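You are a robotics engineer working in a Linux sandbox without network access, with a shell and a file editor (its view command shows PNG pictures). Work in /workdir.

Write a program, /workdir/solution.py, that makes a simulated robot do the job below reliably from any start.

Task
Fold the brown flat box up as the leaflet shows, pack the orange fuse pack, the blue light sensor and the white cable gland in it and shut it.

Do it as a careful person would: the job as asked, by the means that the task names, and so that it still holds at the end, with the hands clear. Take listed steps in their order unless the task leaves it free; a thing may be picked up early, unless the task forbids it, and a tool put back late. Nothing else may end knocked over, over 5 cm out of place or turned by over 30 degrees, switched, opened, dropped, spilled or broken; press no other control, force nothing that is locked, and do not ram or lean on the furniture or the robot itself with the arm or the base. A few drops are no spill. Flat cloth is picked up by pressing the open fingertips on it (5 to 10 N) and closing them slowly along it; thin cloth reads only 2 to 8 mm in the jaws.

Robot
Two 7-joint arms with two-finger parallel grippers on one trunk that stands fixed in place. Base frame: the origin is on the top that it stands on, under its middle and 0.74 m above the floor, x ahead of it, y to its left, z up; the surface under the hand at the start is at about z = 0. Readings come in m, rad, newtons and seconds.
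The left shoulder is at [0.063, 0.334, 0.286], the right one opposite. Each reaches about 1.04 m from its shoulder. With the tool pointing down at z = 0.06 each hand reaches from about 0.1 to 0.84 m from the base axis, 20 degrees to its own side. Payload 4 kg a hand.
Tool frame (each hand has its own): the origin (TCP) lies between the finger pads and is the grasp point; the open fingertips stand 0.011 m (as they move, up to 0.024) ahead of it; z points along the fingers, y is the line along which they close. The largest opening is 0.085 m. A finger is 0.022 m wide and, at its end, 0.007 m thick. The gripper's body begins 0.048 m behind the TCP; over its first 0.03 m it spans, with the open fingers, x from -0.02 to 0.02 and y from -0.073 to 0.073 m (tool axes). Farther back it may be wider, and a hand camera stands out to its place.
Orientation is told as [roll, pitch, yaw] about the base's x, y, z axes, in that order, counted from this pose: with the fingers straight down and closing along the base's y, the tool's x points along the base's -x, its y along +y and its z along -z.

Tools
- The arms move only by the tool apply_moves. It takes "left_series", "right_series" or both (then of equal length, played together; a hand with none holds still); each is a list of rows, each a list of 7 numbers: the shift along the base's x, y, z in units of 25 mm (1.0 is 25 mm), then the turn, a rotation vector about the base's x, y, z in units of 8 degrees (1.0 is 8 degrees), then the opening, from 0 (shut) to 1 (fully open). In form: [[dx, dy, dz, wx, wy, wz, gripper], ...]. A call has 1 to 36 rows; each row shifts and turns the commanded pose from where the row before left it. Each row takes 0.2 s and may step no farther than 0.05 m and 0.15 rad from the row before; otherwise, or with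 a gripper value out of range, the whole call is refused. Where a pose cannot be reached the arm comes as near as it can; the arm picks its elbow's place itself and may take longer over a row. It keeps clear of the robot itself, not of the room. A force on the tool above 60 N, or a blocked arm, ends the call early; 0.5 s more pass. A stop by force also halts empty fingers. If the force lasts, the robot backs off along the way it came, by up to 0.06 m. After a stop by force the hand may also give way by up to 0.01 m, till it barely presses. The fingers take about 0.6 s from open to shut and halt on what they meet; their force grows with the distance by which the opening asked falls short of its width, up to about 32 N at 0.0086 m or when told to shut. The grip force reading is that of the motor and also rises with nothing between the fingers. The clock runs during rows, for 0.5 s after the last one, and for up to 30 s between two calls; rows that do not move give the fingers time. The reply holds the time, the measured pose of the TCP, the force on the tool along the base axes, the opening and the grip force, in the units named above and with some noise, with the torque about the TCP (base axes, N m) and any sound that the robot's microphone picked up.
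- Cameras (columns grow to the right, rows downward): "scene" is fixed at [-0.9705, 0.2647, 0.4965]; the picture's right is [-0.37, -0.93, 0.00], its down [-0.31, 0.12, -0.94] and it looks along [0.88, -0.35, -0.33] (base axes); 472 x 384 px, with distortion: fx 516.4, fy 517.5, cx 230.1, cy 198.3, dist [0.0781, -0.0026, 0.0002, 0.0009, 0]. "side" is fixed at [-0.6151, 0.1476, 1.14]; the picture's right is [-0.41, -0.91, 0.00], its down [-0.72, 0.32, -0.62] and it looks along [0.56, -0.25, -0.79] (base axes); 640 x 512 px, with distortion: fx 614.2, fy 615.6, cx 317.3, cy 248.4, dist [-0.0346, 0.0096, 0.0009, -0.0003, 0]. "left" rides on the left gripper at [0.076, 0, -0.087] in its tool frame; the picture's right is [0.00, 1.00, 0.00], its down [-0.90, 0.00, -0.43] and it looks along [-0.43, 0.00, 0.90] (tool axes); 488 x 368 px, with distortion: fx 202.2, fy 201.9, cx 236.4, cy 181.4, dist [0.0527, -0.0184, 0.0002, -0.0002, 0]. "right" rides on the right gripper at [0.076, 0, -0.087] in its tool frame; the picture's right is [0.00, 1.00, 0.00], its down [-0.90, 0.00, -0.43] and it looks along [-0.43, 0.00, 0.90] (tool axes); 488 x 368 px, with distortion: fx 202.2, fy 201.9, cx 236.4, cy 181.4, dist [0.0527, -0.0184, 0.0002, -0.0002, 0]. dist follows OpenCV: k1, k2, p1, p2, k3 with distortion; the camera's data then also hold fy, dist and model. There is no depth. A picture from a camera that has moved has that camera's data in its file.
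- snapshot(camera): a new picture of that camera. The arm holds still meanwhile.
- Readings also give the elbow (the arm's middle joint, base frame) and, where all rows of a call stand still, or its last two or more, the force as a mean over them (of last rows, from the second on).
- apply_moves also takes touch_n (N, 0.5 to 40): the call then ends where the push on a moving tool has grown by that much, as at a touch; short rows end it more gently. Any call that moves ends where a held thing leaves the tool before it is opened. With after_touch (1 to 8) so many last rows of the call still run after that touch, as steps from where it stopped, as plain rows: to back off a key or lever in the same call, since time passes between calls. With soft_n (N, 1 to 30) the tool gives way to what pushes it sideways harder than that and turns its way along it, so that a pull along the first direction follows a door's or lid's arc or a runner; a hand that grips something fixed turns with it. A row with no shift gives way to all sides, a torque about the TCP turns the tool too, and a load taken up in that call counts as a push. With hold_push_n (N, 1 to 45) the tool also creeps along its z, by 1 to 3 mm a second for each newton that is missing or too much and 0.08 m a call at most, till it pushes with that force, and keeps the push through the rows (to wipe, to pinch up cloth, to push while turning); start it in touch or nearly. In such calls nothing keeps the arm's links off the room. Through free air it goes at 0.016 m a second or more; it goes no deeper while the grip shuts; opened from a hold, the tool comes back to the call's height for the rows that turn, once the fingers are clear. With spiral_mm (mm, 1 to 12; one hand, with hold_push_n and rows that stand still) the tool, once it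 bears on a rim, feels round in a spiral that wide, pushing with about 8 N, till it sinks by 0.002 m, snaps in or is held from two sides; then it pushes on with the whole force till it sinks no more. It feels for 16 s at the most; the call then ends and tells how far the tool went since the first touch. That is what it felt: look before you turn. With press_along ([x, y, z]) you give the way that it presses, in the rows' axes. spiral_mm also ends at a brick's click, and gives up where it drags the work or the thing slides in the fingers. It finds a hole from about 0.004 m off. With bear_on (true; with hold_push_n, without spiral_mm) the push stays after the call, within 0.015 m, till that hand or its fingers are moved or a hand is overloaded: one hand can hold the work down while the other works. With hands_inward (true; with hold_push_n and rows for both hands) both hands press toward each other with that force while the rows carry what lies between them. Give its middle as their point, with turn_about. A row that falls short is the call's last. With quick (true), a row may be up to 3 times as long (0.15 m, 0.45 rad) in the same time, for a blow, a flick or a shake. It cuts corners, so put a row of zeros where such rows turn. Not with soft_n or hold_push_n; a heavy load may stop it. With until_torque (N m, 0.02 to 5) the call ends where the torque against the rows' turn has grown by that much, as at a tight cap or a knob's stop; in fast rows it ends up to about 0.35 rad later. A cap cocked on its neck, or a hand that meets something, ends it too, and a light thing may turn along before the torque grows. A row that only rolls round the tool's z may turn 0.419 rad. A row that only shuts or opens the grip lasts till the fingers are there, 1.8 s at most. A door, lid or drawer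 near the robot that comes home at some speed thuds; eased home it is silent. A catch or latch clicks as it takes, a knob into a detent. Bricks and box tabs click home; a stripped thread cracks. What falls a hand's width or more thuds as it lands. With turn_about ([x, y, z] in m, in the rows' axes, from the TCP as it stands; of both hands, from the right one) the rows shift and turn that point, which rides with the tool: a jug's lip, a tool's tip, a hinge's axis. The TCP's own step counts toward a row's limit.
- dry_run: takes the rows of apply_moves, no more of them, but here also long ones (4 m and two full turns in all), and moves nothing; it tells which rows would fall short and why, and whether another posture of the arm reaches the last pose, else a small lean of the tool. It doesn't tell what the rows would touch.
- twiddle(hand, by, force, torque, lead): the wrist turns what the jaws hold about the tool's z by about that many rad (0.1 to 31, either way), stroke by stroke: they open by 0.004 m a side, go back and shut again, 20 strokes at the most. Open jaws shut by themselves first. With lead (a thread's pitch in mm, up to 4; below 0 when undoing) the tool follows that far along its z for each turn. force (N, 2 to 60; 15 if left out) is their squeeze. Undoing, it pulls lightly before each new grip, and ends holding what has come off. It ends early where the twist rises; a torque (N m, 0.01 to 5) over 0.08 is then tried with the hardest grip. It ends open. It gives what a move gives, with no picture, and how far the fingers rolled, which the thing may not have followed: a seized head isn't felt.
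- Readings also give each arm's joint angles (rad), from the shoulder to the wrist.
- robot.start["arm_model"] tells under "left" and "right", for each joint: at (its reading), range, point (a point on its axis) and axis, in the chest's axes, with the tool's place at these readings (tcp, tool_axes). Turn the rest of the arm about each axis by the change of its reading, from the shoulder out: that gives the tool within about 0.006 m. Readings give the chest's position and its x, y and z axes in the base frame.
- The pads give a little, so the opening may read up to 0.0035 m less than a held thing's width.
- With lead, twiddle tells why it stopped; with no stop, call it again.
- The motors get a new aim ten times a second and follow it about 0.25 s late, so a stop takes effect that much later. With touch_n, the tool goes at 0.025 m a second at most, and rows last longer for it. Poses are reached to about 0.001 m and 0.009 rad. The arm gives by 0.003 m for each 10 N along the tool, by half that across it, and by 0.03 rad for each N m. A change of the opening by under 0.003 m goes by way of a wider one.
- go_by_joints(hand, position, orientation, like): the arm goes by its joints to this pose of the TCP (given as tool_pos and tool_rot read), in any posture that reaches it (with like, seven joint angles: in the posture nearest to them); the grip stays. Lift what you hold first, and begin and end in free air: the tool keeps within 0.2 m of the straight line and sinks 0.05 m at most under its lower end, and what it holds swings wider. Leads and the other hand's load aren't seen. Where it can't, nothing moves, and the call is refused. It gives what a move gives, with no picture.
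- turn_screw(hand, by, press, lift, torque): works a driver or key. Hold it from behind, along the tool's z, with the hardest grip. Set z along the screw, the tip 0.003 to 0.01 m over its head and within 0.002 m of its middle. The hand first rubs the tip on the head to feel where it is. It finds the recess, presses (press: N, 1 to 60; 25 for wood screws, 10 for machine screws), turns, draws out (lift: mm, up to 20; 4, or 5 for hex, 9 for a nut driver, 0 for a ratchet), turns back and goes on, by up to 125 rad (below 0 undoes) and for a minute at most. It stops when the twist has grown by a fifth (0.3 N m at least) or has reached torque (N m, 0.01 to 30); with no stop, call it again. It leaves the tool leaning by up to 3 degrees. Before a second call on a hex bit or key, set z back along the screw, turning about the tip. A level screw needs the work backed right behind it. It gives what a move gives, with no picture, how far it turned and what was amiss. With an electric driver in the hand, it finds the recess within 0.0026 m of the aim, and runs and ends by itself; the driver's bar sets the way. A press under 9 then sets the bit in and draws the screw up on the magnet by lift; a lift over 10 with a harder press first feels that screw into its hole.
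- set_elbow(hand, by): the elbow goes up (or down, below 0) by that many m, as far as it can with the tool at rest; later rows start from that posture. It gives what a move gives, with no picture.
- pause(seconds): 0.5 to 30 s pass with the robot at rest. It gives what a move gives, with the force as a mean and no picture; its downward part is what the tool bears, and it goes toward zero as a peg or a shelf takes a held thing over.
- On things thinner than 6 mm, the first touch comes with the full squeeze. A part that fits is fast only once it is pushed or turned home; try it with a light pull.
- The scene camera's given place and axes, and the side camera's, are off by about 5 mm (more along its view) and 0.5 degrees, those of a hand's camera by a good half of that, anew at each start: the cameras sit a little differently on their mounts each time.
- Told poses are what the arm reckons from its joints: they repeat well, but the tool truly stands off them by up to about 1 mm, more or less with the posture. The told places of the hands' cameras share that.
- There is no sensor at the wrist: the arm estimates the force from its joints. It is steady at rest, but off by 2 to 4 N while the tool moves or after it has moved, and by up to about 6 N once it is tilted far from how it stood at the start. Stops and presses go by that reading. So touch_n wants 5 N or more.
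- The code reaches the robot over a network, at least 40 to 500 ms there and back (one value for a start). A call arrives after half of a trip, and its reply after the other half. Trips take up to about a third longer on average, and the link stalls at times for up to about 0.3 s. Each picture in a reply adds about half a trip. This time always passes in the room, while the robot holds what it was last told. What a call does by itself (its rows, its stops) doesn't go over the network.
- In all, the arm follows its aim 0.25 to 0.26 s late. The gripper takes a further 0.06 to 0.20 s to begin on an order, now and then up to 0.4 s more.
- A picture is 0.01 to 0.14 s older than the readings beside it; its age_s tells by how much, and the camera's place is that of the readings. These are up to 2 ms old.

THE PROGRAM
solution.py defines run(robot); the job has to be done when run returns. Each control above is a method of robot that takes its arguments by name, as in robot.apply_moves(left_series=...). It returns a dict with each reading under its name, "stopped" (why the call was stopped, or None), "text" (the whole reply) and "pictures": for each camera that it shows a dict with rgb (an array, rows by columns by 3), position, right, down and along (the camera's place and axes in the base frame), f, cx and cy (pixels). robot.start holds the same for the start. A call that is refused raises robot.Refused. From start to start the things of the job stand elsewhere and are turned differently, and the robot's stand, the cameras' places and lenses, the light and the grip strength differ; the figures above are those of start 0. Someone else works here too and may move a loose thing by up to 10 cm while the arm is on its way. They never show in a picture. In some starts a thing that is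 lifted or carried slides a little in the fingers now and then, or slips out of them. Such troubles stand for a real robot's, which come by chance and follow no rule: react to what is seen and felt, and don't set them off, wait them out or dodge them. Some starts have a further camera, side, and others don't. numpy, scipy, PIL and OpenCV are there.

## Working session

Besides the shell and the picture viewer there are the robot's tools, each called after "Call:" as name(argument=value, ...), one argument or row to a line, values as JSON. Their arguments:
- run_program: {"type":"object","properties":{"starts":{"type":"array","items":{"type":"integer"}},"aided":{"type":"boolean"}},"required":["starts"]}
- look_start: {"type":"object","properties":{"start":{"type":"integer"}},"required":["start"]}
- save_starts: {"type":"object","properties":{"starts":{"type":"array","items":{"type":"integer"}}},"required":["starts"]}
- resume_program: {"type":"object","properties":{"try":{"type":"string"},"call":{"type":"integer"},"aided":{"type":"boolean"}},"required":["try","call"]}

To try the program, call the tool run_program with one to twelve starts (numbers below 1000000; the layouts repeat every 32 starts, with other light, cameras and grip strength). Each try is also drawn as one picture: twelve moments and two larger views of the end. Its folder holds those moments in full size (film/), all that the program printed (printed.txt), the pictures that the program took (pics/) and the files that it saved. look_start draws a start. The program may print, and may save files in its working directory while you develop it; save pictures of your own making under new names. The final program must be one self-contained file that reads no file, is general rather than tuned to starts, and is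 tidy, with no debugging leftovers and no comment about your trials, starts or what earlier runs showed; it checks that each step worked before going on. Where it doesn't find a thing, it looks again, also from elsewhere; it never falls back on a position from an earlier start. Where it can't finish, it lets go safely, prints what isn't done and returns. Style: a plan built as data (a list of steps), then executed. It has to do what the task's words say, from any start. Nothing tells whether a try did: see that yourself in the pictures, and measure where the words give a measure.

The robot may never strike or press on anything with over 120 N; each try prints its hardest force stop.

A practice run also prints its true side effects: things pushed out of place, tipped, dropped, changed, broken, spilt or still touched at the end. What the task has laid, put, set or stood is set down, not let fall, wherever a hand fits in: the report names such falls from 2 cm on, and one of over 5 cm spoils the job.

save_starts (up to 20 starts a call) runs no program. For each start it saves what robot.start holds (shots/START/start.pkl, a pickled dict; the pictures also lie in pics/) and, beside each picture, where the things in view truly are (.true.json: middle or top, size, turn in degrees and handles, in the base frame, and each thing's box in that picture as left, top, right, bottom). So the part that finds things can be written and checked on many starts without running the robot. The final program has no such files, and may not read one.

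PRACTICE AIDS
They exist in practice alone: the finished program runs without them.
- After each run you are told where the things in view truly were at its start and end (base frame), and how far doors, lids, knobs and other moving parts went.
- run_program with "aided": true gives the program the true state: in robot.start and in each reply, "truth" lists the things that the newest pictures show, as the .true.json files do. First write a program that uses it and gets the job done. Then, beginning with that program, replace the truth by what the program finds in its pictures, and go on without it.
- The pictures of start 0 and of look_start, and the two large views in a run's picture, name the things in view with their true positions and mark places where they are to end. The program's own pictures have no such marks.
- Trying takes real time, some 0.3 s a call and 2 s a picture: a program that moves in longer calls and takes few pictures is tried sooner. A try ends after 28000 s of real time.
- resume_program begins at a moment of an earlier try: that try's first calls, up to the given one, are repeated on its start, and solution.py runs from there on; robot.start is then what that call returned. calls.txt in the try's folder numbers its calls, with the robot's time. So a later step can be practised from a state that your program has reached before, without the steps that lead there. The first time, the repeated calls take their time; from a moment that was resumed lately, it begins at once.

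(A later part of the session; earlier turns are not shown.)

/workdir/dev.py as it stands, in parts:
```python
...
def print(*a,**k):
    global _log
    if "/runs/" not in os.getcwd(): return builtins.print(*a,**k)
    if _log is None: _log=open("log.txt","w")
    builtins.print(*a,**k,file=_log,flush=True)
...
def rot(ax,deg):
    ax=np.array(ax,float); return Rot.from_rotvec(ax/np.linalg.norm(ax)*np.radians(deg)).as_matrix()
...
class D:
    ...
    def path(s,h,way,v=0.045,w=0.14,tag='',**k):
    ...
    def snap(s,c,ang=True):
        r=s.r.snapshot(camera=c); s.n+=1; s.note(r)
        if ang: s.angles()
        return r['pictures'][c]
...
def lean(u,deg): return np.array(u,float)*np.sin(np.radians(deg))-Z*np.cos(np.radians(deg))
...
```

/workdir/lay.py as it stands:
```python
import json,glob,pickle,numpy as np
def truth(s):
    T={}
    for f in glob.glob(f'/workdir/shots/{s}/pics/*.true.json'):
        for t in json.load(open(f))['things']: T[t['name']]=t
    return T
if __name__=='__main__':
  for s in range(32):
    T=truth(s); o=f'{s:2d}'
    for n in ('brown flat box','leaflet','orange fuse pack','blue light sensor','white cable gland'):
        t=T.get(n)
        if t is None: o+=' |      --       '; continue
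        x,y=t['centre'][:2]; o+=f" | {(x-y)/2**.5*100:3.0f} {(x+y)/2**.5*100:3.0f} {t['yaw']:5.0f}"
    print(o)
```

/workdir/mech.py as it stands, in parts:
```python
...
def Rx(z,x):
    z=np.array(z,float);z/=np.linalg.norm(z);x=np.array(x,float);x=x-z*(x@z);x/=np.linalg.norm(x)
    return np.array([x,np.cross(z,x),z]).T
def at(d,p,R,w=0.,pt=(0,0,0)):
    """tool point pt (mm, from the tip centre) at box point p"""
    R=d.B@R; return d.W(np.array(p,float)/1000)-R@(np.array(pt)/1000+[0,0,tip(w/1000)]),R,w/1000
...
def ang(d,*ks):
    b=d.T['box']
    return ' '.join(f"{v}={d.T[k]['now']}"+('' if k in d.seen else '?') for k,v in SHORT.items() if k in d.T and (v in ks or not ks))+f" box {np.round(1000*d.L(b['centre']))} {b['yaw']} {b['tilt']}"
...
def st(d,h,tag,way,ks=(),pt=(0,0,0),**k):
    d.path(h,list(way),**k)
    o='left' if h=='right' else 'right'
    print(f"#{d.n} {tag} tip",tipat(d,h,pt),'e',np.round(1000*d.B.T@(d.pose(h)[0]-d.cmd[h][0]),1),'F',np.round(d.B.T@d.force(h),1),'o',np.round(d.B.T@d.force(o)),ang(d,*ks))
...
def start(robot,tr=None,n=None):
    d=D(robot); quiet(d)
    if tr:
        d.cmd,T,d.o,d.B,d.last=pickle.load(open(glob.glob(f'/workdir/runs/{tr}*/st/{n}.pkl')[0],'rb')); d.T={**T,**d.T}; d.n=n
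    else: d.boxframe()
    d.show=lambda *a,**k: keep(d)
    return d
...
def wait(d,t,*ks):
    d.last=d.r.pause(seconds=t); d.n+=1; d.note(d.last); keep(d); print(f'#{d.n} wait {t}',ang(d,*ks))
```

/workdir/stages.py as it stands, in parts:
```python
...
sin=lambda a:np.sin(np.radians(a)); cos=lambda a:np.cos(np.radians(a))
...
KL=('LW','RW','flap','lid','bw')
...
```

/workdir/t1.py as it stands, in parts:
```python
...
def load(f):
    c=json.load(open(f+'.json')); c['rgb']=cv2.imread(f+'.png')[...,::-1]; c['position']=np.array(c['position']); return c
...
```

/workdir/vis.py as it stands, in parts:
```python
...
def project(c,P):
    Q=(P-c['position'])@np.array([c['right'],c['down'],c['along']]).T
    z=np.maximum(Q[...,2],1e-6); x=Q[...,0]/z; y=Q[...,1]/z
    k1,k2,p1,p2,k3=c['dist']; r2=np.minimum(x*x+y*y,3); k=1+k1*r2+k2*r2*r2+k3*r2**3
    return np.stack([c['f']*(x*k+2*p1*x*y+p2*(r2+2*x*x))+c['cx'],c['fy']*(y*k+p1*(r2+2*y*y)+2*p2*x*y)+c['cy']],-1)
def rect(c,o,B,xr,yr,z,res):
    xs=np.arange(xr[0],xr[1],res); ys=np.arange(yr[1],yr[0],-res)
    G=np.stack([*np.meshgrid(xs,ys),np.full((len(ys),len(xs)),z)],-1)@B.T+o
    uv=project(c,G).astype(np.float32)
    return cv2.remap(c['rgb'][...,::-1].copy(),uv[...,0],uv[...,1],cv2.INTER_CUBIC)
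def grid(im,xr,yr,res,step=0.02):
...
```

Call:
resume_program(
  try="039_start14",
  call=206,
  aided=true,
)

```text
start 14: the program ran to its end; ended at 433 s after 22 calls; force stops 0; side effects: none; picture: runs/041_start14/film.png
truly, at the start (base frame, m): brown flat box middle [0.325, -0.393, 0.002], turned 43.0 degrees; orange fuse pack middle [0.55, -0.58, 0.009], turned 122.0 degrees; brown flat box inside top [0.323, -0.392, 0.003], turned 43.0 degrees; blue light sensor middle [0.468, -0.624, 0.009], turned -83.0 degrees; white cable gland middle [0.588, -0.413, 0.01], turned -51.0 degrees; leaflet middle [0.51, -0.116, 0.133], turned -39.0 degrees; brown flat box front wall middle [0.397, -0.472, 0.002], turned to -0.0 degrees (shut 90.0, open 0.0); brown flat box wall top middle [0.417, -0.493, 0.002], turned to -0.0 degrees (shut 90.0, open 0.0); brown flat box inner wall middle [0.436, -0.514, 0.002], turned to -0.0 degrees (shut 90.0, open 0.0); brown flat box right front ear middle [0.487, -0.39, 0.002], turned to -0.0 degrees (shut 90.0, open 0.0); brown flat box right side middle [0.414, -0.31, 0.002], turned to 0.0 degrees (shut 90.0, open 0.0); brown flat box left front ear middle [0.308, -0.555, 0.002], turned to -0.0 degrees (shut 90.0, open 0.0); brown flat box right back ear middle [0.342, -0.232, 0.002], turned to 0.0 degrees (shut 90.0, open 0.0); brown flat box right lid wing middle [0.262, -0.161, 0.002], turned to 0.0 degrees (shut 90.0, open 0.0); brown flat box left side middle [0.235, -0.476, 0.002], turned to 0.0 degrees (shut 90.0, open 0.0); brown flat box back wall middle [0.252, -0.315, 0.002], turned to -0.0 degrees (shut 90.0, open 0.0)
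truly, at the end (base frame, m): brown flat box middle [0.53, -0.642, 0.002], turned 33.0 degrees; orange fuse pack middle [0.623, -0.717, 0.009], turned 123.0 degrees; brown flat box inside top [0.529, -0.64, 0.003], turned 33.0 degrees; blue light sensor middle [0.558, -0.76, 0.009], turned -57.0 degrees; white cable gland middle [0.599, -0.426, 0.01], turned -58.0 degrees; brown flat box lid flap middle [0.405, -0.45, 0.137], turned to 100.9 degrees (shut 90.0, open 0.0); brown flat box back wall middle [0.473, -0.555, 0.015], turned to 31.6 degrees (shut 90.0, open 0.0); brown flat box lid middle [0.429, -0.487, 0.076], turned to 6.9 degrees (shut 90.0, open 0.0); brown flat box right back ear middle [0.543, -0.537, 0.027], turned to 85.1 degrees (shut 90.0, open 0.0); brown flat box left back ear middle [0.428, -0.611, 0.027], turned to 84.2 degrees (shut 90.0, open 0.0); brown flat box right lid wing middle [0.513, -0.443, 0.093], turned to 82.3 degrees (shut 90.0, open 0.0); brown flat box left lid wing middle [0.355, -0.547, 0.093], turned to 82.0 degrees (shut 90.0, open 0.0); brown flat box right side middle [0.611, -0.589, 0.027], turned to 89.4 degrees (shut 90.0, open 0.0); brown flat box left side middle [0.449, -0.695, 0.027], turned to 89.4 degrees (shut 90.0, open 0.0); brown flat box wall top middle [0.573, -0.707, 0.052], turned to 91.2 degrees (shut 90.0, open 0.0); brown flat box inner wall middle [0.571, -0.704, 0.027], turned to 88.0 degrees (shut 90.0, open 0.0)
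truly, parts that move: brown flat box front wall turns from 90 (shut) to 0 (open) degrees: -0 at the start, -0 to 90 on the way, 89.4 at the end; brown flat box wall top turns from 90 (shut) to 0 (open) degrees: -0 at the start, -0 to 91.7 on the way, 91.2 at the end; brown flat box inner wall turns from 90 (shut) to 0 (open) degrees: -0 at the start, -0 to 88.9 on the way, 88 at the end; brown flat box right front ear turns from 90 (shut) to 0 (open) degrees: -0 at the start, -0 to -0 on the way, -0 at the end; brown flat box right side turns from 90 (shut) to 0 (open) degrees: 0 at the start, 0 to 89.5 on the way, 89.4 at the end; brown flat box left front ear turns from 90 (shut) to 0 (open) degrees: -0 at the start, -0 to 89.6 on the way, 89.6 at the end; brown flat box right back ear turns from 90 (shut) to 0 (open) degrees: 0 at the start, 0 to 90 on the way, 85.1 at the end; brown flat box right lid wing turns from 90 (shut) to 0 (open) degrees: 0 at the start, 0 to 82.3 on the way, 82.3 at the end
```

```bash
cd /workdir; ./lastlog | grep -v '^    '; ./sheet 2 1.3 '2[6-9]*'
```

```text
runs/041_start14
   enter left margin 0.37 psi 0.0 [ 1.33  0.3  -0.    2.05 -0.66  0.2  -1.65]
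#210 down tip [  0.2 254.1 105.5] e [ 0.3 -0.9  0.5] F [0.6 0.8 0. ] o [-2. -2.  4.] LB=85.2 RB=85.3 bw=37.8? lid=-0.4 flap=100.9 LW=82.0 RW=82.4? box [0. 0. 2.] 47.0 0
#211 90 tip [  0.4  82.2 174.6] e [ 0.4  0.6 -0.4] F [-0.2  1.4  1.2] o [-1. -1.  5.] LB=85.2? RB=89.4 bw=87.7 lid=5.8 flap=100.9 LW=82.0 RW=82.4? box [0. 0. 2.] 47.0 0
#212 100 tip [  0.1  52.1 169.7] e [0.1 0.3 0.3] F [0.2 2.8 0.6] o [-1. -2.  3.] LB=85.2? RB=90.0 bw=90.5 lid=15.3 flap=100.9 LW=82.0 RW=82.4? box [0. 0. 2.] 47.0 0
#213 108 tip [  0.4  30.4 159.7] e [ 0.4  0.7 -0.1] F [-0.9  1.9  1.5] o [-1. -2.  4.] LB=85.2? RB=90.0 bw=90.5 lid=27.2 flap=100.9 LW=82.0 RW=82.4? box [ 1. -1.  2.] 47.0 0
#216 away tip [ -29.9 -200.3   89.9] e [ 0.1 -0.4 -0.1] F [ 0.6 -1.2  2.2] o [-0.  1.  0.] LB=85.2? RB=90.0? bw=62.5 lid=12.0 flap=100.9 LW=82.0 RW=82.3 box [  -8. -118.    2.] 43.0 0
#217 116 tip [ -0.2   9.4 151.7] e [-0.2 -0.6  5.1] F [0.6 3.2 5.2] o [-0. -1.  2.] LB=85.2? RB=90.0? bw=56.4 lid=18.9 flap=100.9 LW=82.0 RW=82.3 box [  -8. -141.    2.] 43.0 0
#218 124 tip [ -0.1  -6.8 130.6] e [-0.1 -0.6  0.4] F [1.1 0.4 1.2] o [ 0. -2.  2.] LB=85.2? RB=90.0? bw=49.1 lid=10.3 flap=100.9 LW=82.0 RW=82.3 box [ -28. -197.    2.] 37.0 0
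#219 132 tip [ -0.2 -19.8 113.5] e [-0.2 -0.4  1.3] F [ 0.3  1.9 -0.4] o [-0. -1.  1.] LB=85.8 RB=85.8 bw=41.9 lid=9.0 flap=100.9 LW=82.0 RW=82.3 box [ -39. -231.    2.] 35.0 0
#220 140 tip [ -0.6 -28.9  93.5] e [-0.6 -0.2  0.9] F [-0.3  2.3  0.3] o [ 0. -2.  2.] LB=85.2 RB=85.2 bw=37.2 lid=8.1 flap=100.9 LW=82.0 RW=82.3 box [ -48. -254.    2.] 34.0 0
#221 146 tip [ -0.  -33.4  78.3] e [-0.   0.3  0.6] F [0.6 2.3 1.2] o [ 0. -2.  2.] LB=84.5 RB=85.1 bw=32.5 lid=7.3 flap=100.9 LW=82.0 RW=82.3 box [ -53. -271.    2.] 34.0 0
#222 152 tip [ -0.  -36.3  62.6] e [-0.   0.5 -0.3] F [0.2 1.4 0.8] o [ 0. -2.  2.] LB=84.2 RB=85.1 bw=31.2 lid=6.9 flap=100.9 LW=82.0 RW=82.3 box [ -57. -284.    7.] 33.0 4
#223 157 tip [ -0.5 -38.5  50.3] e [-0.5 -0.4 -0.5] F [ 1.3  2.1 -0.2] o [-0. -2.  2.] LB=84.2 RB=85.1 bw=31.6 lid=6.9 flap=100.9 LW=82.0 RW=82.3 box [ -57. -284.    2.] 33.0 0
#226 up tip [ -0.4  -7.9 156.2] e [-0.4  0.6  0.3] F [ 0.   0.6 -1.3] o [-0. -2.  2.] LB=84.2 RB=85.1 bw=31.6 lid=6.9 flap=100.9 LW=82.0 RW=82.3 box [ -57. -284.    2.] 33.0 0
#227 wait 3 LB=84.2 RB=85.1 bw=31.6 lid=6.9 flap=100.9 LW=82.0 RW=82.3 box [ -57. -284.    2.] 33.0 0
LS=89.4 RS=89.4 LF=89.6? RF=89.6? LB=84.2 RB=85.1 fw=89.4? wt=91.2 iw=88.0 bw=31.6 lid=6.9 flap=100.9 LW=82.0 RW=82.3 box [ -57. -284.    2.] 33.0 0
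/workdir/runs/041_start14 5
```

View /workdir/pics/s.png

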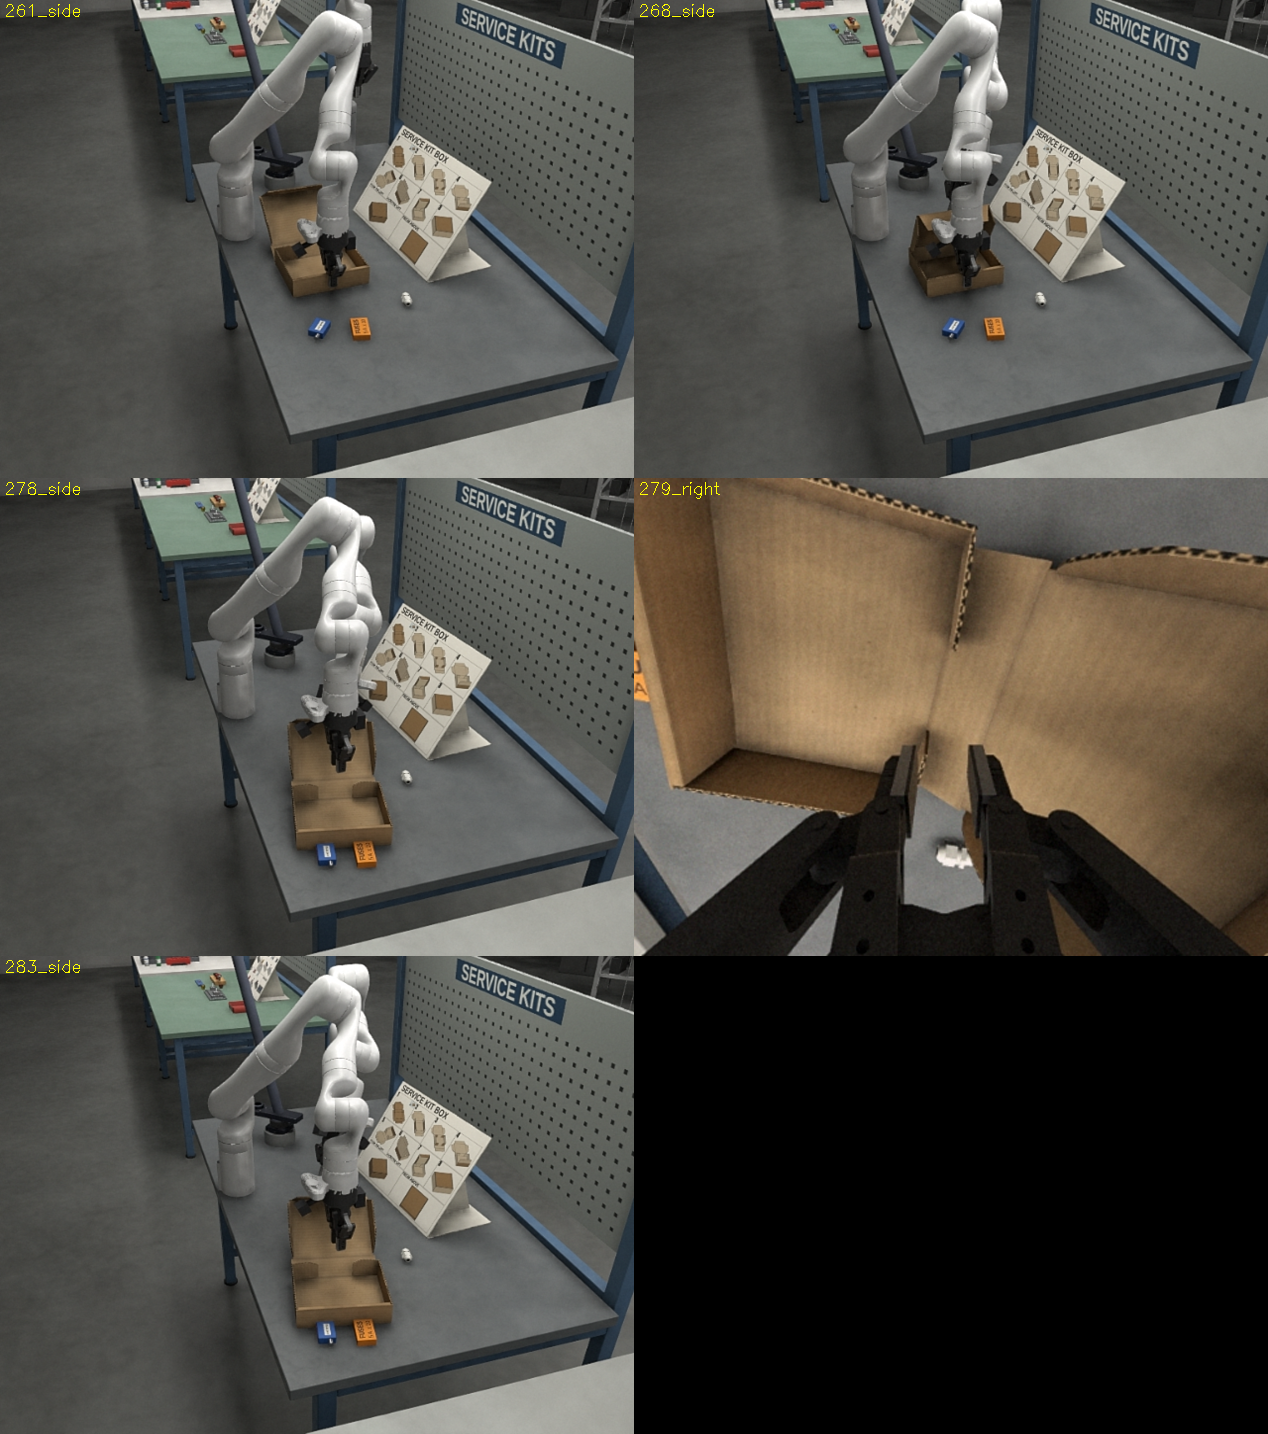

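```bash
cd /workdir; cat >> stages.py <<'E'
def close4(d,h='left'):
    ks=KL+('LB','RB')
    G=lambda z,w: at(d,(0,-78,z),Rx(-Z,-X),w)
    P=lambda y,z,t=0,x=0: at(d,(x,y,z),rot(Y,28)@Rx(lean(-Y,t),X),0)
    S=lambda tag,*yz,v=0.012: st(d,h,tag,[P(*a) for a in yz],ks,v=v)
    C=lambda a,r: (81.6+r*cos(a),r*sin(a))
    Q=lambda y,z: at(d,(0,y,z),Rx(lean(Y,25),-Y),85,(-11,0,0))
    d.path('right',[G(15,25)]); st(d,'right','stop',[G(75,25),Q(-110,80),Q(-100,38),Q(-84,38)],ks)
    S('90',(*C(40,192),25),(*C(48,190),25),(*C(60,185),25),(*C(75,180),25),(*C(90,175),25)); S('100',(*C(100,172),25)); 
    S('108',(*C(108,168),25))
    for a,r in ((116,163),(124,157),(132,151),(140,144),(146,139),(152,134),(157,130)): 
        S(str(a),(*C(a,r),25))
        if a==140: d.snap('right',0)
    d.snap('side',0); d.snap('right',0); wait(d,3,*ks)
    S('up',(*C(155,132),25));S('up',(*C(140,140),25),(*C(120,180),25)); wait(d,3,*ks); d.snap('right',0); print(ang(d))
E
cat > solution.py <<'E'
import sys; sys.path.insert(0,'/workdir')
from stages import *
def run(robot):
    d=start(robot,'041',210); close4(d)
E
```

```text
(no output)
```

Call:
resume_program(
  try="041_start14",
  call=210,
  aided=true,
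)

```text
start 14: the program ran to its end; ended at 444 s after 20 calls; force stops 6, the hardest at 68 N; side effects: kit box front is still touched; kit box lid is still touched; picture: runs/042_start14/film.png
truly, at the start (base frame, m): brown flat box middle [0.325, -0.393, 0.002], turned 43.0 degrees; orange fuse pack middle [0.55, -0.58, 0.009], turned 122.0 degrees; brown flat box inside top [0.323, -0.392, 0.003], turned 43.0 degrees; blue light sensor middle [0.468, -0.624, 0.009], turned -83.0 degrees; white cable gland middle [0.588, -0.413, 0.01], turned -51.0 degrees; leaflet middle [0.51, -0.116, 0.133], turned -39.0 degrees; brown flat box front wall middle [0.397, -0.472, 0.002], turned to -0.0 degrees (shut 90.0, open 0.0); brown flat box wall top middle [0.417, -0.493, 0.002], turned to -0.0 degrees (shut 90.0, open 0.0); brown flat box inner wall middle [0.436, -0.514, 0.002], turned to -0.0 degrees (shut 90.0, open 0.0); brown flat box right front ear middle [0.487, -0.39, 0.002], turned to -0.0 degrees (shut 90.0, open 0.0); brown flat box right side middle [0.414, -0.31, 0.002], turned to 0.0 degrees (shut 90.0, open 0.0); brown flat box left front ear middle [0.308, -0.555, 0.002], turned to -0.0 degrees (shut 90.0, open 0.0); brown flat box right back ear middle [0.342, -0.232, 0.002], turned to 0.0 degrees (shut 90.0, open 0.0); brown flat box right lid wing middle [0.262, -0.161, 0.002], turned to 0.0 degrees (shut 90.0, open 0.0); brown flat box left side middle [0.235, -0.476, 0.002], turned to 0.0 degrees (shut 90.0, open 0.0); brown flat box back wall middle [0.252, -0.315, 0.002], turned to -0.0 degrees (shut 90.0, open 0.0)
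truly, at the end (base frame, m): brown flat box middle [0.371, -0.42, 0.02], turned 47.0 degrees; orange fuse pack middle [0.55, -0.58, 0.009], turned 122.0 degrees; brown flat box inside top [0.37, -0.419, 0.022], turned 47.0 degrees; blue light sensor middle [0.47, -0.626, 0.009], turned -84.0 degrees; white cable gland middle [0.599, -0.426, 0.01], turned -58.0 degrees; brown flat box front wall middle [0.434, -0.478, 0.026], turned to 89.5 degrees (shut 90.0, open 0.0); brown flat box wall top middle [0.436, -0.48, 0.052], turned to 84.2 degrees (shut 90.0, open 0.0); brown flat box lid middle [0.367, -0.417, 0.133], turned to 40.4 degrees (shut 90.0, open 0.0); brown flat box lid flap middle [0.419, -0.465, 0.159], turned to 101.2 degrees (shut 90.0, open 0.0); brown flat box right lid wing middle [0.443, -0.355, 0.119], turned to 76.0 degrees (shut 90.0, open 0.0); brown flat box left lid wing middle [0.312, -0.497, 0.119], turned to 75.9 degrees (shut 90.0, open 0.0); brown flat box left side middle [0.31, -0.495, 0.045], turned to 88.8 degrees (shut 90.0, open 0.0); brown flat box right side middle [0.441, -0.353, 0.045], turned to 88.8 degrees (shut 90.0, open 0.0); brown flat box back wall middle [0.317, -0.37, 0.063], turned to 90.6 degrees (shut 90.0, open 0.0); brown flat box right back ear middle [0.367, -0.323, 0.063], turned to 92.3 degrees (shut 90.0, open 0.0); brown flat box left back ear middle [0.274, -0.424, 0.063], turned to 91.9 degrees (shut 90.0, open 0.0)
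truly, parts that move: brown flat box front wall turns from 90 (shut) to 0 (open) degrees: -0 at the start, -0 to 90.5 on the way, 89.5 at the end; brown flat box wall top turns from 90 (shut) to 0 (open) degrees: -0 at the start, -0 to 91.7 on the way, 84.2 at the end; brown flat box inner wall turns from 90 (shut) to 0 (open) degrees: -0 at the start, -0 to 94.9 on the way, 94.9 at the end; brown flat box right front ear turns from 90 (shut) to 0 (open) degrees: -0 at the start, -0 to -0 on the way, -0 at the end; brown flat box right side turns from 90 (shut) to 0 (open) degrees: 0 at the start, 0 to 89.5 on the way, 88.8 at the end; brown flat box left front ear turns from 90 (shut) to 0 (open) degrees: -0 at the start, -0 to 90.4 on the way, 89.8 at the end; brown flat box right back ear turns from 90 (shut) to 0 (open) degrees: 0 at the start, 0 to 101.8 on the way, 92.3 at the end; brown flat box right lid wing turns from 90 (shut) to 0 (open) degrees: 0 at the start, 0 to 77.1 on the way, 76 at the end
```

```bash
cd /workdir; ./lastlog | grep -v '^    '; ./sheet 2 1.2 '2[6-9]*'
```

```text
runs/042_start14
#212 stop tip [  0.2 -93.2  34.1] e [0.2 0.8 0.7] F [-1.1 -2.9  1. ] o [1. 2. 0.] LB=85.2? RB=85.3 bw=37.2 lid=-0.4 flap=100.9 LW=82.0 RW=82.4? box [0. 0. 2.] 47.0 0
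#213 90 tip [  0.6  81.7 174.5] e [ 0.6  0.1 -0.5] F [0.3 1.7 0.5] o [-1. -2.  1.] LB=85.2? RB=89.5 bw=88.1 lid=5.8 flap=100.9 LW=82.0 RW=82.4? box [1. 1. 2.] 47.0 0
#214 100 tip [  0.   52.6 168.6] e [ 0.   0.8 -0.8] F [0.2 2.6 1.4] o [ 0. -2.  2.] LB=85.2? RB=90.0 bw=90.5 lid=15.9 flap=100.9 LW=82.0 RW=82.4? box [0. 0. 2.] 47.0 0
#215 108 tip [  0.5  29.6 159.3] e [ 0.5 -0.  -0.5] F [0.7 2.  2.1] o [ 1. -2.  1.] LB=85.2? RB=90.0 bw=90.5 lid=27.8 flap=100.9 LW=82.0 RW=82.4? box [0. 0. 2.] 47.0 0
#216 116 tip [  0.2  10.4 146.7] e [0.2 0.3 0.2] F [0.  3.2 1.9] o [ 0. -3.  2.] LB=85.2? RB=90.0 bw=90.5 lid=39.2 flap=100.9 LW=82.0 RW=82.4? box [0. 0. 2.] 47.0 0
#217 124 tip [ -1.6  -4.3 147.6] e [-1.5  2.2 17.2] F [ 4.2 14.9 18.9] o [ 0. -9.  0.] LB=85.2? RB=91.8 bw=90.6 lid=40.6 flap=100.9 LW=81.4 RW=82.4? box [-2. -4.  6.] 47.0 3
   !! stopped in row 2 (left hand): the arm was blocked; the commanded pose is now the measured one [stops so far: 1, stopped in row 2 (left hand): the arm was blocked; the commanded pose is now the measured one]
#218 132 tip [ -2.2 -19.5 156.5] e [0. 0. 0.] F [-0.2  3.6  3.4] o [ 0. -3.  1.] LB=85.2? RB=97.5 bw=90.8 lid=40.1 flap=100.9 LW=80.5 RW=82.4? box [-2. -6. 14.] 47.0 9
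   !! stopped in row 6 (left hand): the force on the tool passed its limit at 64 N (the readings are from after the stop); the commanded pose is now the measured one [stops so far: 2, the hardest at 64 N, stopped in row 6 (left hand): the force on the tool passed its limit at 64 N (the readings are from after the stop); the commanded pose is now the measured one]
#219 140 tip [ -1.9 -36.6 162.1] e [0. 0. 0.] F [0.8 2.4 3.2] o [-1. -3. -1.] LB=85.2? RB=101.1 bw=90.9 lid=40.0 flap=100.9 LW=79.4 RW=82.4? box [-2. -8. 23.] 47.0 15
   !! stopped in row 7 (left hand): the force on the tool passed its limit at 68 N (the readings are from after the stop); the commanded pose is now the measured one [stops so far: 3, the hardest at 68 N, stopped in row 7 (left hand): the force on the tool passed its limit at 68 N (the readings are from after the stop); the commanded pose is now the measured one]
#221 146 tip [ -1.7 -46.1 164.4] e [0. 0. 0.] F [-0.3  2.1  2.4] o [ 1. -4.  1.] LB=101.0 RB=101.2 bw=90.9 lid=40.1 flap=100.9 LW=78.4 RW=82.4? box [ -2. -11.  27.] 47.0 18
   !! stopped in row 8 (left hand): the force on the tool passed its limit at 67 N (the readings are from after the stop); the commanded pose is now the measured one [stops so far: 4, the hardest at 68 N, stopped in row 8 (left hand): the force on the tool passed its limit at 67 N (the readings are from after the stop); the commanded pose is now the measured one]
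#222 152 tip [ -1.9 -51.6 165.7] e [0. 0. 0.] F [-0.4  3.6  3.7] o [ 1. -1. -0.] LB=101.4 RB=101.6 bw=90.9 lid=40.1 flap=103.9 LW=77.6 RW=82.4? box [ -3. -12.  29.] 47.0 20
   !! stopped in row 8 (left hand): the force on the tool passed its limit at 67 N (the readings are from after the stop); the commanded pose is now the measured one [stops so far: 5, the hardest at 68 N, stopped in row 8 (left hand): the force on the tool passed its limit at 67 N (the readings are from after the stop); the commanded pose is now the measured one]
#223 157 tip [ -1.6 -57.7 166.8] e [0. 0. 0.] F [1.4 1.  2.9] o [-1. -2.  0.] LB=101.5 RB=101.8 bw=90.9 lid=40.1 flap=109.1 LW=77.0 RW=82.4? box [ -3. -13.  32.] 47.0 22
#226 wait 3 LB=101.5? RB=96.3 bw=90.7 lid=40.3 flap=109.3 LW=77.0 RW=77.1 box [ -2. -14.  32.] 47.0 22
   !! stopped in row 8 (left hand): the force on the tool passed its limit at 66 N (the readings are from after the stop); the commanded pose is now the measured one [stops so far: 6, the hardest at 68 N, stopped in row 8 (left hand): the force on the tool passed its limit at 66 N (the readings are from after the stop); the commanded pose is now the measured one]
#227 up tip [ -1.7 -59.7 167.1] e [0. 0. 0.] F [-0.8  1.6  2.7] o [-1. -2.  0.] LB=101.5? RB=99.9 bw=90.9 lid=40.2 flap=109.9 LW=76.3 RW=76.4 box [ -3. -15.  32.] 47.0 22
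   !! stopped in row 8 (left hand): the force on the tool passed its limit at 63 N (the readings are from after the stop); the commanded pose is now the measured one [stops so far: 7, the hardest at 68 N, stopped in row 8 (left hand): the force on the tool passed its limit at 63 N (the readings are from after the stop); the commanded pose is now the measured one]
#228 up tip [  0.2 -39.5 162.7] e [0. 0. 0.] F [1.3 0.  5.8] o [-1. -1. -2.] LB=101.5? RB=95.5 bw=90.7 lid=39.5 flap=101.2 LW=75.9 RW=76.0 box [  0. -13.  23.] 46.0 16
#229 wait 3 LB=101.5? RB=92.3 bw=90.6 lid=40.4 flap=101.2 LW=75.9 RW=76.0 box [ -3. -16.  20.] 47.0 13
LS=88.8 RS=88.8 LF=89.8? RF=89.6? LB=101.5? RB=92.3 fw=89.5 wt=84.2 iw=94.9 bw=90.6 lid=40.4 flap=101.2 LW=75.9 RW=76.0 box [ -3. -16.  20.] 47.0 13
/workdir/runs/042_start14 4
```

View /workdir/pics/s.png

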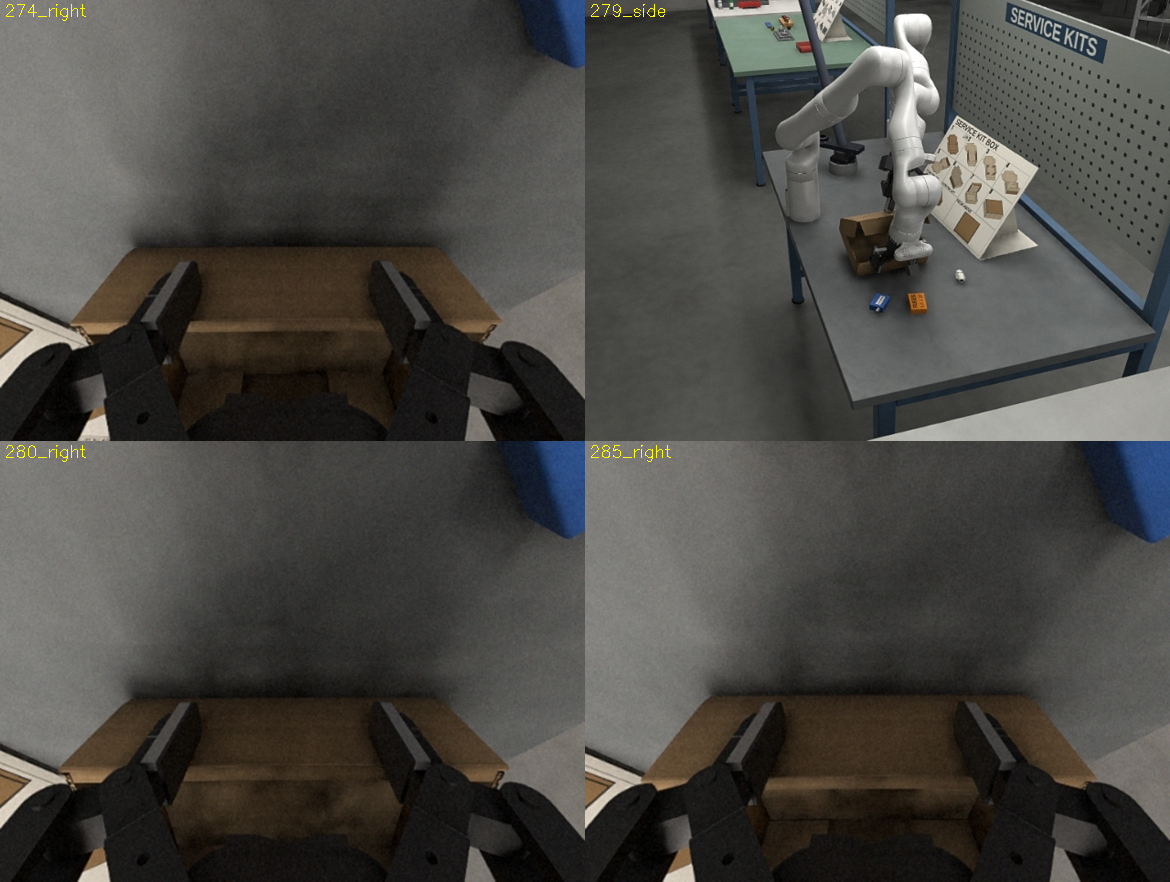

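```bash
cd /workdir; python3 - <<'E'
from lay import *
T=truth(14)
for k,t in T.items(): print(k,t.get('size'),{a:b for a,b in t.items() if a not in('name','size','centre','top','box','yaw','tilt','now')})
E
grep -l . runs/03[45]*/log.txt; grep -v '^    q' runs/035*/log.txt | tail -22 | cut -c1-220
```

```text
brown flat box [0.193, 0.163, 0.003] {'foot_top_z': [0.0, 0.003]}
orange fuse pack [0.062, 0.038, 0.017] {'foot_top_z': [0.0, 0.017]}
brown flat box inside [0.166, 0.126] {}
blue light sensor [0.062, 0.037, 0.018] {'foot_top_z': [0.0, 0.018]}
white cable gland [0.038, 0.02, 0.023] {'foot_top_z': [-0.005, 0.025]}
leaflet [0.42, 0.193, 0.265] {'foot_top_z': [0.0, 0.265]}
brown flat box front wall None {'moves': 'turns', 'axis': [-0.73, -0.68, 0.0], 'pivot': [0.38, -0.453, 0.002], 'shut_open': [90.0, 0.0]}
brown flat box wall top None {'moves': 'turns', 'axis': [-0.73, -0.68, 0.0], 'pivot': [0.415, -0.491, 0.002], 'shut_open': [90.0, 0.0]}
brown flat box inner wall None {'handles': [[0.448, -0.527, 0.002]], 'moves': 'turns', 'axis': [-0.73, -0.68, 0.0], 'pivot': [0.419, -0.496, 0.002], 'shut_open': [90.0, 0.0]}
brown flat box right front ear None {'handles': [[0.499, -0.409, 0.002]], 'moves': 'turns', 'axis': [-0.73, -0.68, 0.0], 'pivot': [0.468, -0.367, 0.002], 'shut_open': [90.0, 0.0]}
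brown flat box right side None {'moves': 'turns', 'axis': [0.68, -0.73, 0.0], 'pivot': [0.396, -0.328, 0.002], 'shut_open': [90.0, 0.0]}
brown flat box left front ear None {'handles': [[0.331, -0.565, 0.002]], 'moves': 'turns', 'axis': [-0.73, -0.68, 0.0], 'pivot': [0.287, -0.534, 0.002], 'shut_open': [90.0, 0.0]}
brown flat box right back ear None {'handles': [[0.324, -0.219, 0.002]], 'moves': 'turns', 'axis': [0.73, 0.68, 0.0], 'pivot': [0.362, -0.253, 0.002], 'shut_open': [90.0, 0.0]}
brown flat box right lid wing None {'handles': [[0.266, -0.142, 0.002]], 'moves': 'turns', 'axis': [0.68, -0.73, 0.0], 'pivot': [0.25, -0.177, 0.002], 'shut_open': [90.0, 0.0]}
brown flat box left side None {'moves': 'turns', 'axis': [-0.68, 0.73, 0.0], 'pivot': [0.254, -0.459, 0.002], 'shut_open': [90.0, 0.0]}
brown flat box back wall None {'moves': 'turns', 'axis': [0.73, 0.68, 0.0], 'pivot': [0.269, -0.333, 0.002], 'shut_open': [90.0, 0.0]}
runs/034_start14/log.txt
runs/035_start14/log.txt
   enter left margin 0.93 psi 0.0 [1.08 0.68 0.   1.53 0.18 0.6  1.14]
#148 down l [143.1 214.3   9. ] e[ 0. -1.  1.] F[2. 1. 0.] r [-142.9  215.1    8.9] e[ 0. -0. -0.] F[-0. -2.  2.] bw=0.1 lid=-0.1 LW=0.0 RW=0.1 box [0. 0. 2.] 45.0 0
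#151 low l [138.9 213.4   1. ] e[12. -1.  1.] F[15.  2.  5.] r [-131.4  215.4    1.5] e[-5.  0.  1.] F[-20.  -1.   4.] bw=0.0 lid=-0.0 LW=0.0 RW=-0.0 box [ 3. -0.  2.] 45.0 0
#152 sq l [141.4 212.8   1. ] e[20. -2.  1.] F[22.  3.  6.] r [-128.4  215.7    1.5] e[-7.  1.  1.] F[-25.  -0.   6.] bw=-0.0 lid=0.0 LW=0.0 RW=-0.0 box [ 4. -0.  2.] 45.0 0
#153 sq l [141.8 212.6   1. ] e[22. -2.  1.] F[24.  2.  7.] r [-128.   215.7    1.5] e[-8.  1.  1.] F[-29.  -0.   6.] bw=-0.0 lid=0.0 LW=0.0 RW=-0.0 box [ 5. -1.  2.] 45.0 0
#154 lift l [142.  213.9  10. ] e[24. -1. -3.] F[27.  1.  1.] r [-124.4  215.8   14.2] e[-7.  1.  0.] F[-25.  -2.   5.] bw=-0.0 lid=0.0 LW=17.4 RW=12.1 box [8. 1. 2.] 45.0 0
#155 lift l [133.9 213.4  27.1] e[22. -1.  4.] F[26.  6. 13.] r [-118.2  216.1   26.7] e[-7.  1.  3.] F[-23.  -2.  11.] bw=-0.1 lid=0.0 LW=36.4 RW=37.7 box [6. 1. 2.] 45.0 0
#156 wait 2 bw=-0.1 lid=0.1 LW=37.4 RW=39.4 box [6. 1. 2.] 45.0 0
#157 rel l [144.8 215.8  32.3] e[-0.  1. -0.] F[-0.  0. -1.] r [-144.6  215.1   33.1] e[0. 0. 0.] F[ 0. -0.  1.] bw=0.0 lid=-0.0 LW=16.2 RW=17.6 box [ 1. -0.  2.] 46.0 0
#158 again l [135.2 214.    4. ] e[ 5. -1.  1.] F[6. 0. 1.] r [-131.5  215.7    3.8] e[-1.  1. -0.] F[-6. -1.  2.] bw=-0.0 lid=0.0 LW=16.4 RW=17.7 box [ 4. -0.  2.] 46.0 0
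#159 45 l [124.1 214.5  22.4] e[ 7. -0. -1.] F[9. 1. 1.] r [-132.1  215.     4.2] e[-2. -0.  0.] F[-7. -0.  2.] bw=-0.0 lid=0.0 LW=16.7 RW=46.8 box [ 4. -0.  2.] 46.0 0
#160 90 l [ 90.9 214.2  28.9] e[ 4. -1.  1.] F[7. 1. 3.] r [-131.6  214.9    4.2] e[-1. -0.  0.] F[-4. -1.  4.] bw=-0.0 lid=0.0 LW=16.7 RW=99.5 box [ 5. -1.  2.] 46.0 0
#161 120 l [ 82.6 213.8  26.5] e[ 4. -1.  1.] F[ 6. -0.  4.] r [-131.6  214.9    4.2] e[-1. -0.  0.] F[-4. -2.  4.] bw=-0.0 lid=0.0 LW=16.7 RW=117.9 box [ 5. -1.  2.] 46.0 0
#162 135 l [ 75.4 213.7  21.5] e[ 5. -1.  1.] F[6. 1. 3.] r [-131.6  214.9    4.2] e[-1. -0.  0.] F[-4. -1.  3.] bw=-0.0 lid=0.0 LW=16.7 RW=136.5 box [ 5. -1.  2.] 46.0 0
#163 150 l [ 67.9 213.6  16.8] e[ 4. -1.  1.] F[ 6. -0.  4.] r [-131.6  214.9    4.2] e[-1. -0.  0.] F[-4. -1.  3.] bw=-0.0 lid=0.0 LW=16.7 RW=153.2 box [ 5. -1.  2.] 46.0 0
#164 45 l [ 65.2 214.4  16.7] e[ 1. -1.  1.] F[ 4. -1.  3.] r [-117.6  215.5   22.8] e[-0.  0. -1.] F[-2. -1.  1.] bw=-0.0 lid=-0.1 LW=25.3 RW=165.3 box [15. -1.  7.] 45.0 3
#165 90 l [ 64.4 214.8  16.3] e[ 0. -0.  1.] F[ 2. -0.  2.] r [-86.  214.9  28. ] e[ 0. -0. -0.] F[ 0. -2.  1.] bw=-0.2 lid=0.2 LW=17.5 RW=162.8 box [34. -1.  2.] 45.0 0
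#166 120 l [ 64.5 214.9  16.4] e[ 0. -0.  1.] F[2. 0. 3.] r [-78.6 215.3  26.2] e[-0.  0.  0.] F[-0. -1.  1.] bw=-0.2 lid=0.2 LW=17.5 RW=162.6 box [34. -1.  2.] 45.0 0
#167 135 l [ 64.5 214.9  16.4] e[ 0. -0.  1.] F[ 2. -0.  3.] r [-70.6 215.4  20.7] e[-0.  0. -0.] F[-0. -2.  1.] bw=-0.2 lid=0.2 LW=17.5 RW=162.5 box [34. -1.  2.] 45.0 0
#168 150 l [ 64.6 214.8  16.4] e[ 0. -0.  1.] F[ 1. -0.  3.] r [-64.6 215.   16.3] e[-0. -0.  0.] F[-0. -1.  2.] bw=-0.2 lid=0.2 LW=17.5 RW=162.5 box [34. -1.  2.] 45.0 0
#169 wait 5 bw=-0.2 lid=0.2 LW=17.5 RW=162.5 box [34. -1.  2.] 45.0 0
#170 rel l [118.1 214.8  92.7] e[ 1. -0.  0.] F[1. 0. 0.] r [-117.7  215.    93.6] e[-0.  0.  1.] F[-1. -3. -1.] bw=-0.0 lid=0.0 LW=17.5 RW=95.5 box [52.  6.  2.] 39.0 0
```

```bash
cd /workdir; cat > t2.py <<'E'
from vis import *; from lay import truth
import glob
best=[]
for s in range(32):
    d=pickle.load(open(f'shots/{s}/start.pkl','rb')); b=truth(s)['brown flat box']; o=np.array([*b['centre'][:2],0]); B=rot(Z,b['yaw'])
    for n,c in d['pictures'].items():
        c={k:np.array(v) if k!='model' else v for k,v in c.items()}
        P=np.array([[-.14,.13,0],[.14,.13,0],[.14,.33,0],[-.14,.33,0]])@B.T+o
        uv=project(c,P); h,w=c['rgb'].shape[:2]
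        if (uv>0).all() and (uv<[w,h]).all(): best.append((cv2.contourArea(uv.astype(np.float32)),s,n,c,o,B))
best.sort(key=lambda x:-x[0]); print([(int(a),s,n) for a,s,n,*_ in best[:8]])
ims=[grid(rect(c,o,B,(-.16,.16),(-.2,.345),.003,.0007),(-.16,.16),(-.2,.345),.0007,0.04) for a,s,n,c,o,B in best[:3]]
cv2.imwrite('pics/s.png',np.hstack(ims))
E
python3 t2.py; ls runs/03[45]*/pics
```

```text
[(22131, 25, 'side'), (18248, 21, 'side'), (16554, 19, 'side'), (16201, 29, 'side'), (14513, 30, 'side'), (13794, 22, 'side'), (12033, 0, 'side'), (11742, 11, 'side')]
runs/034_start14/pics:
170_right.json
170_right.png
183_right.json
183_right.png
184_side.json
184_side.png

runs/035_start14/pics:
184_right.json
184_right.png
185_side.json
185_side.png
190_left.json
190_left.png
191_side.json
191_side.png
214_side.json
214_side.png
```

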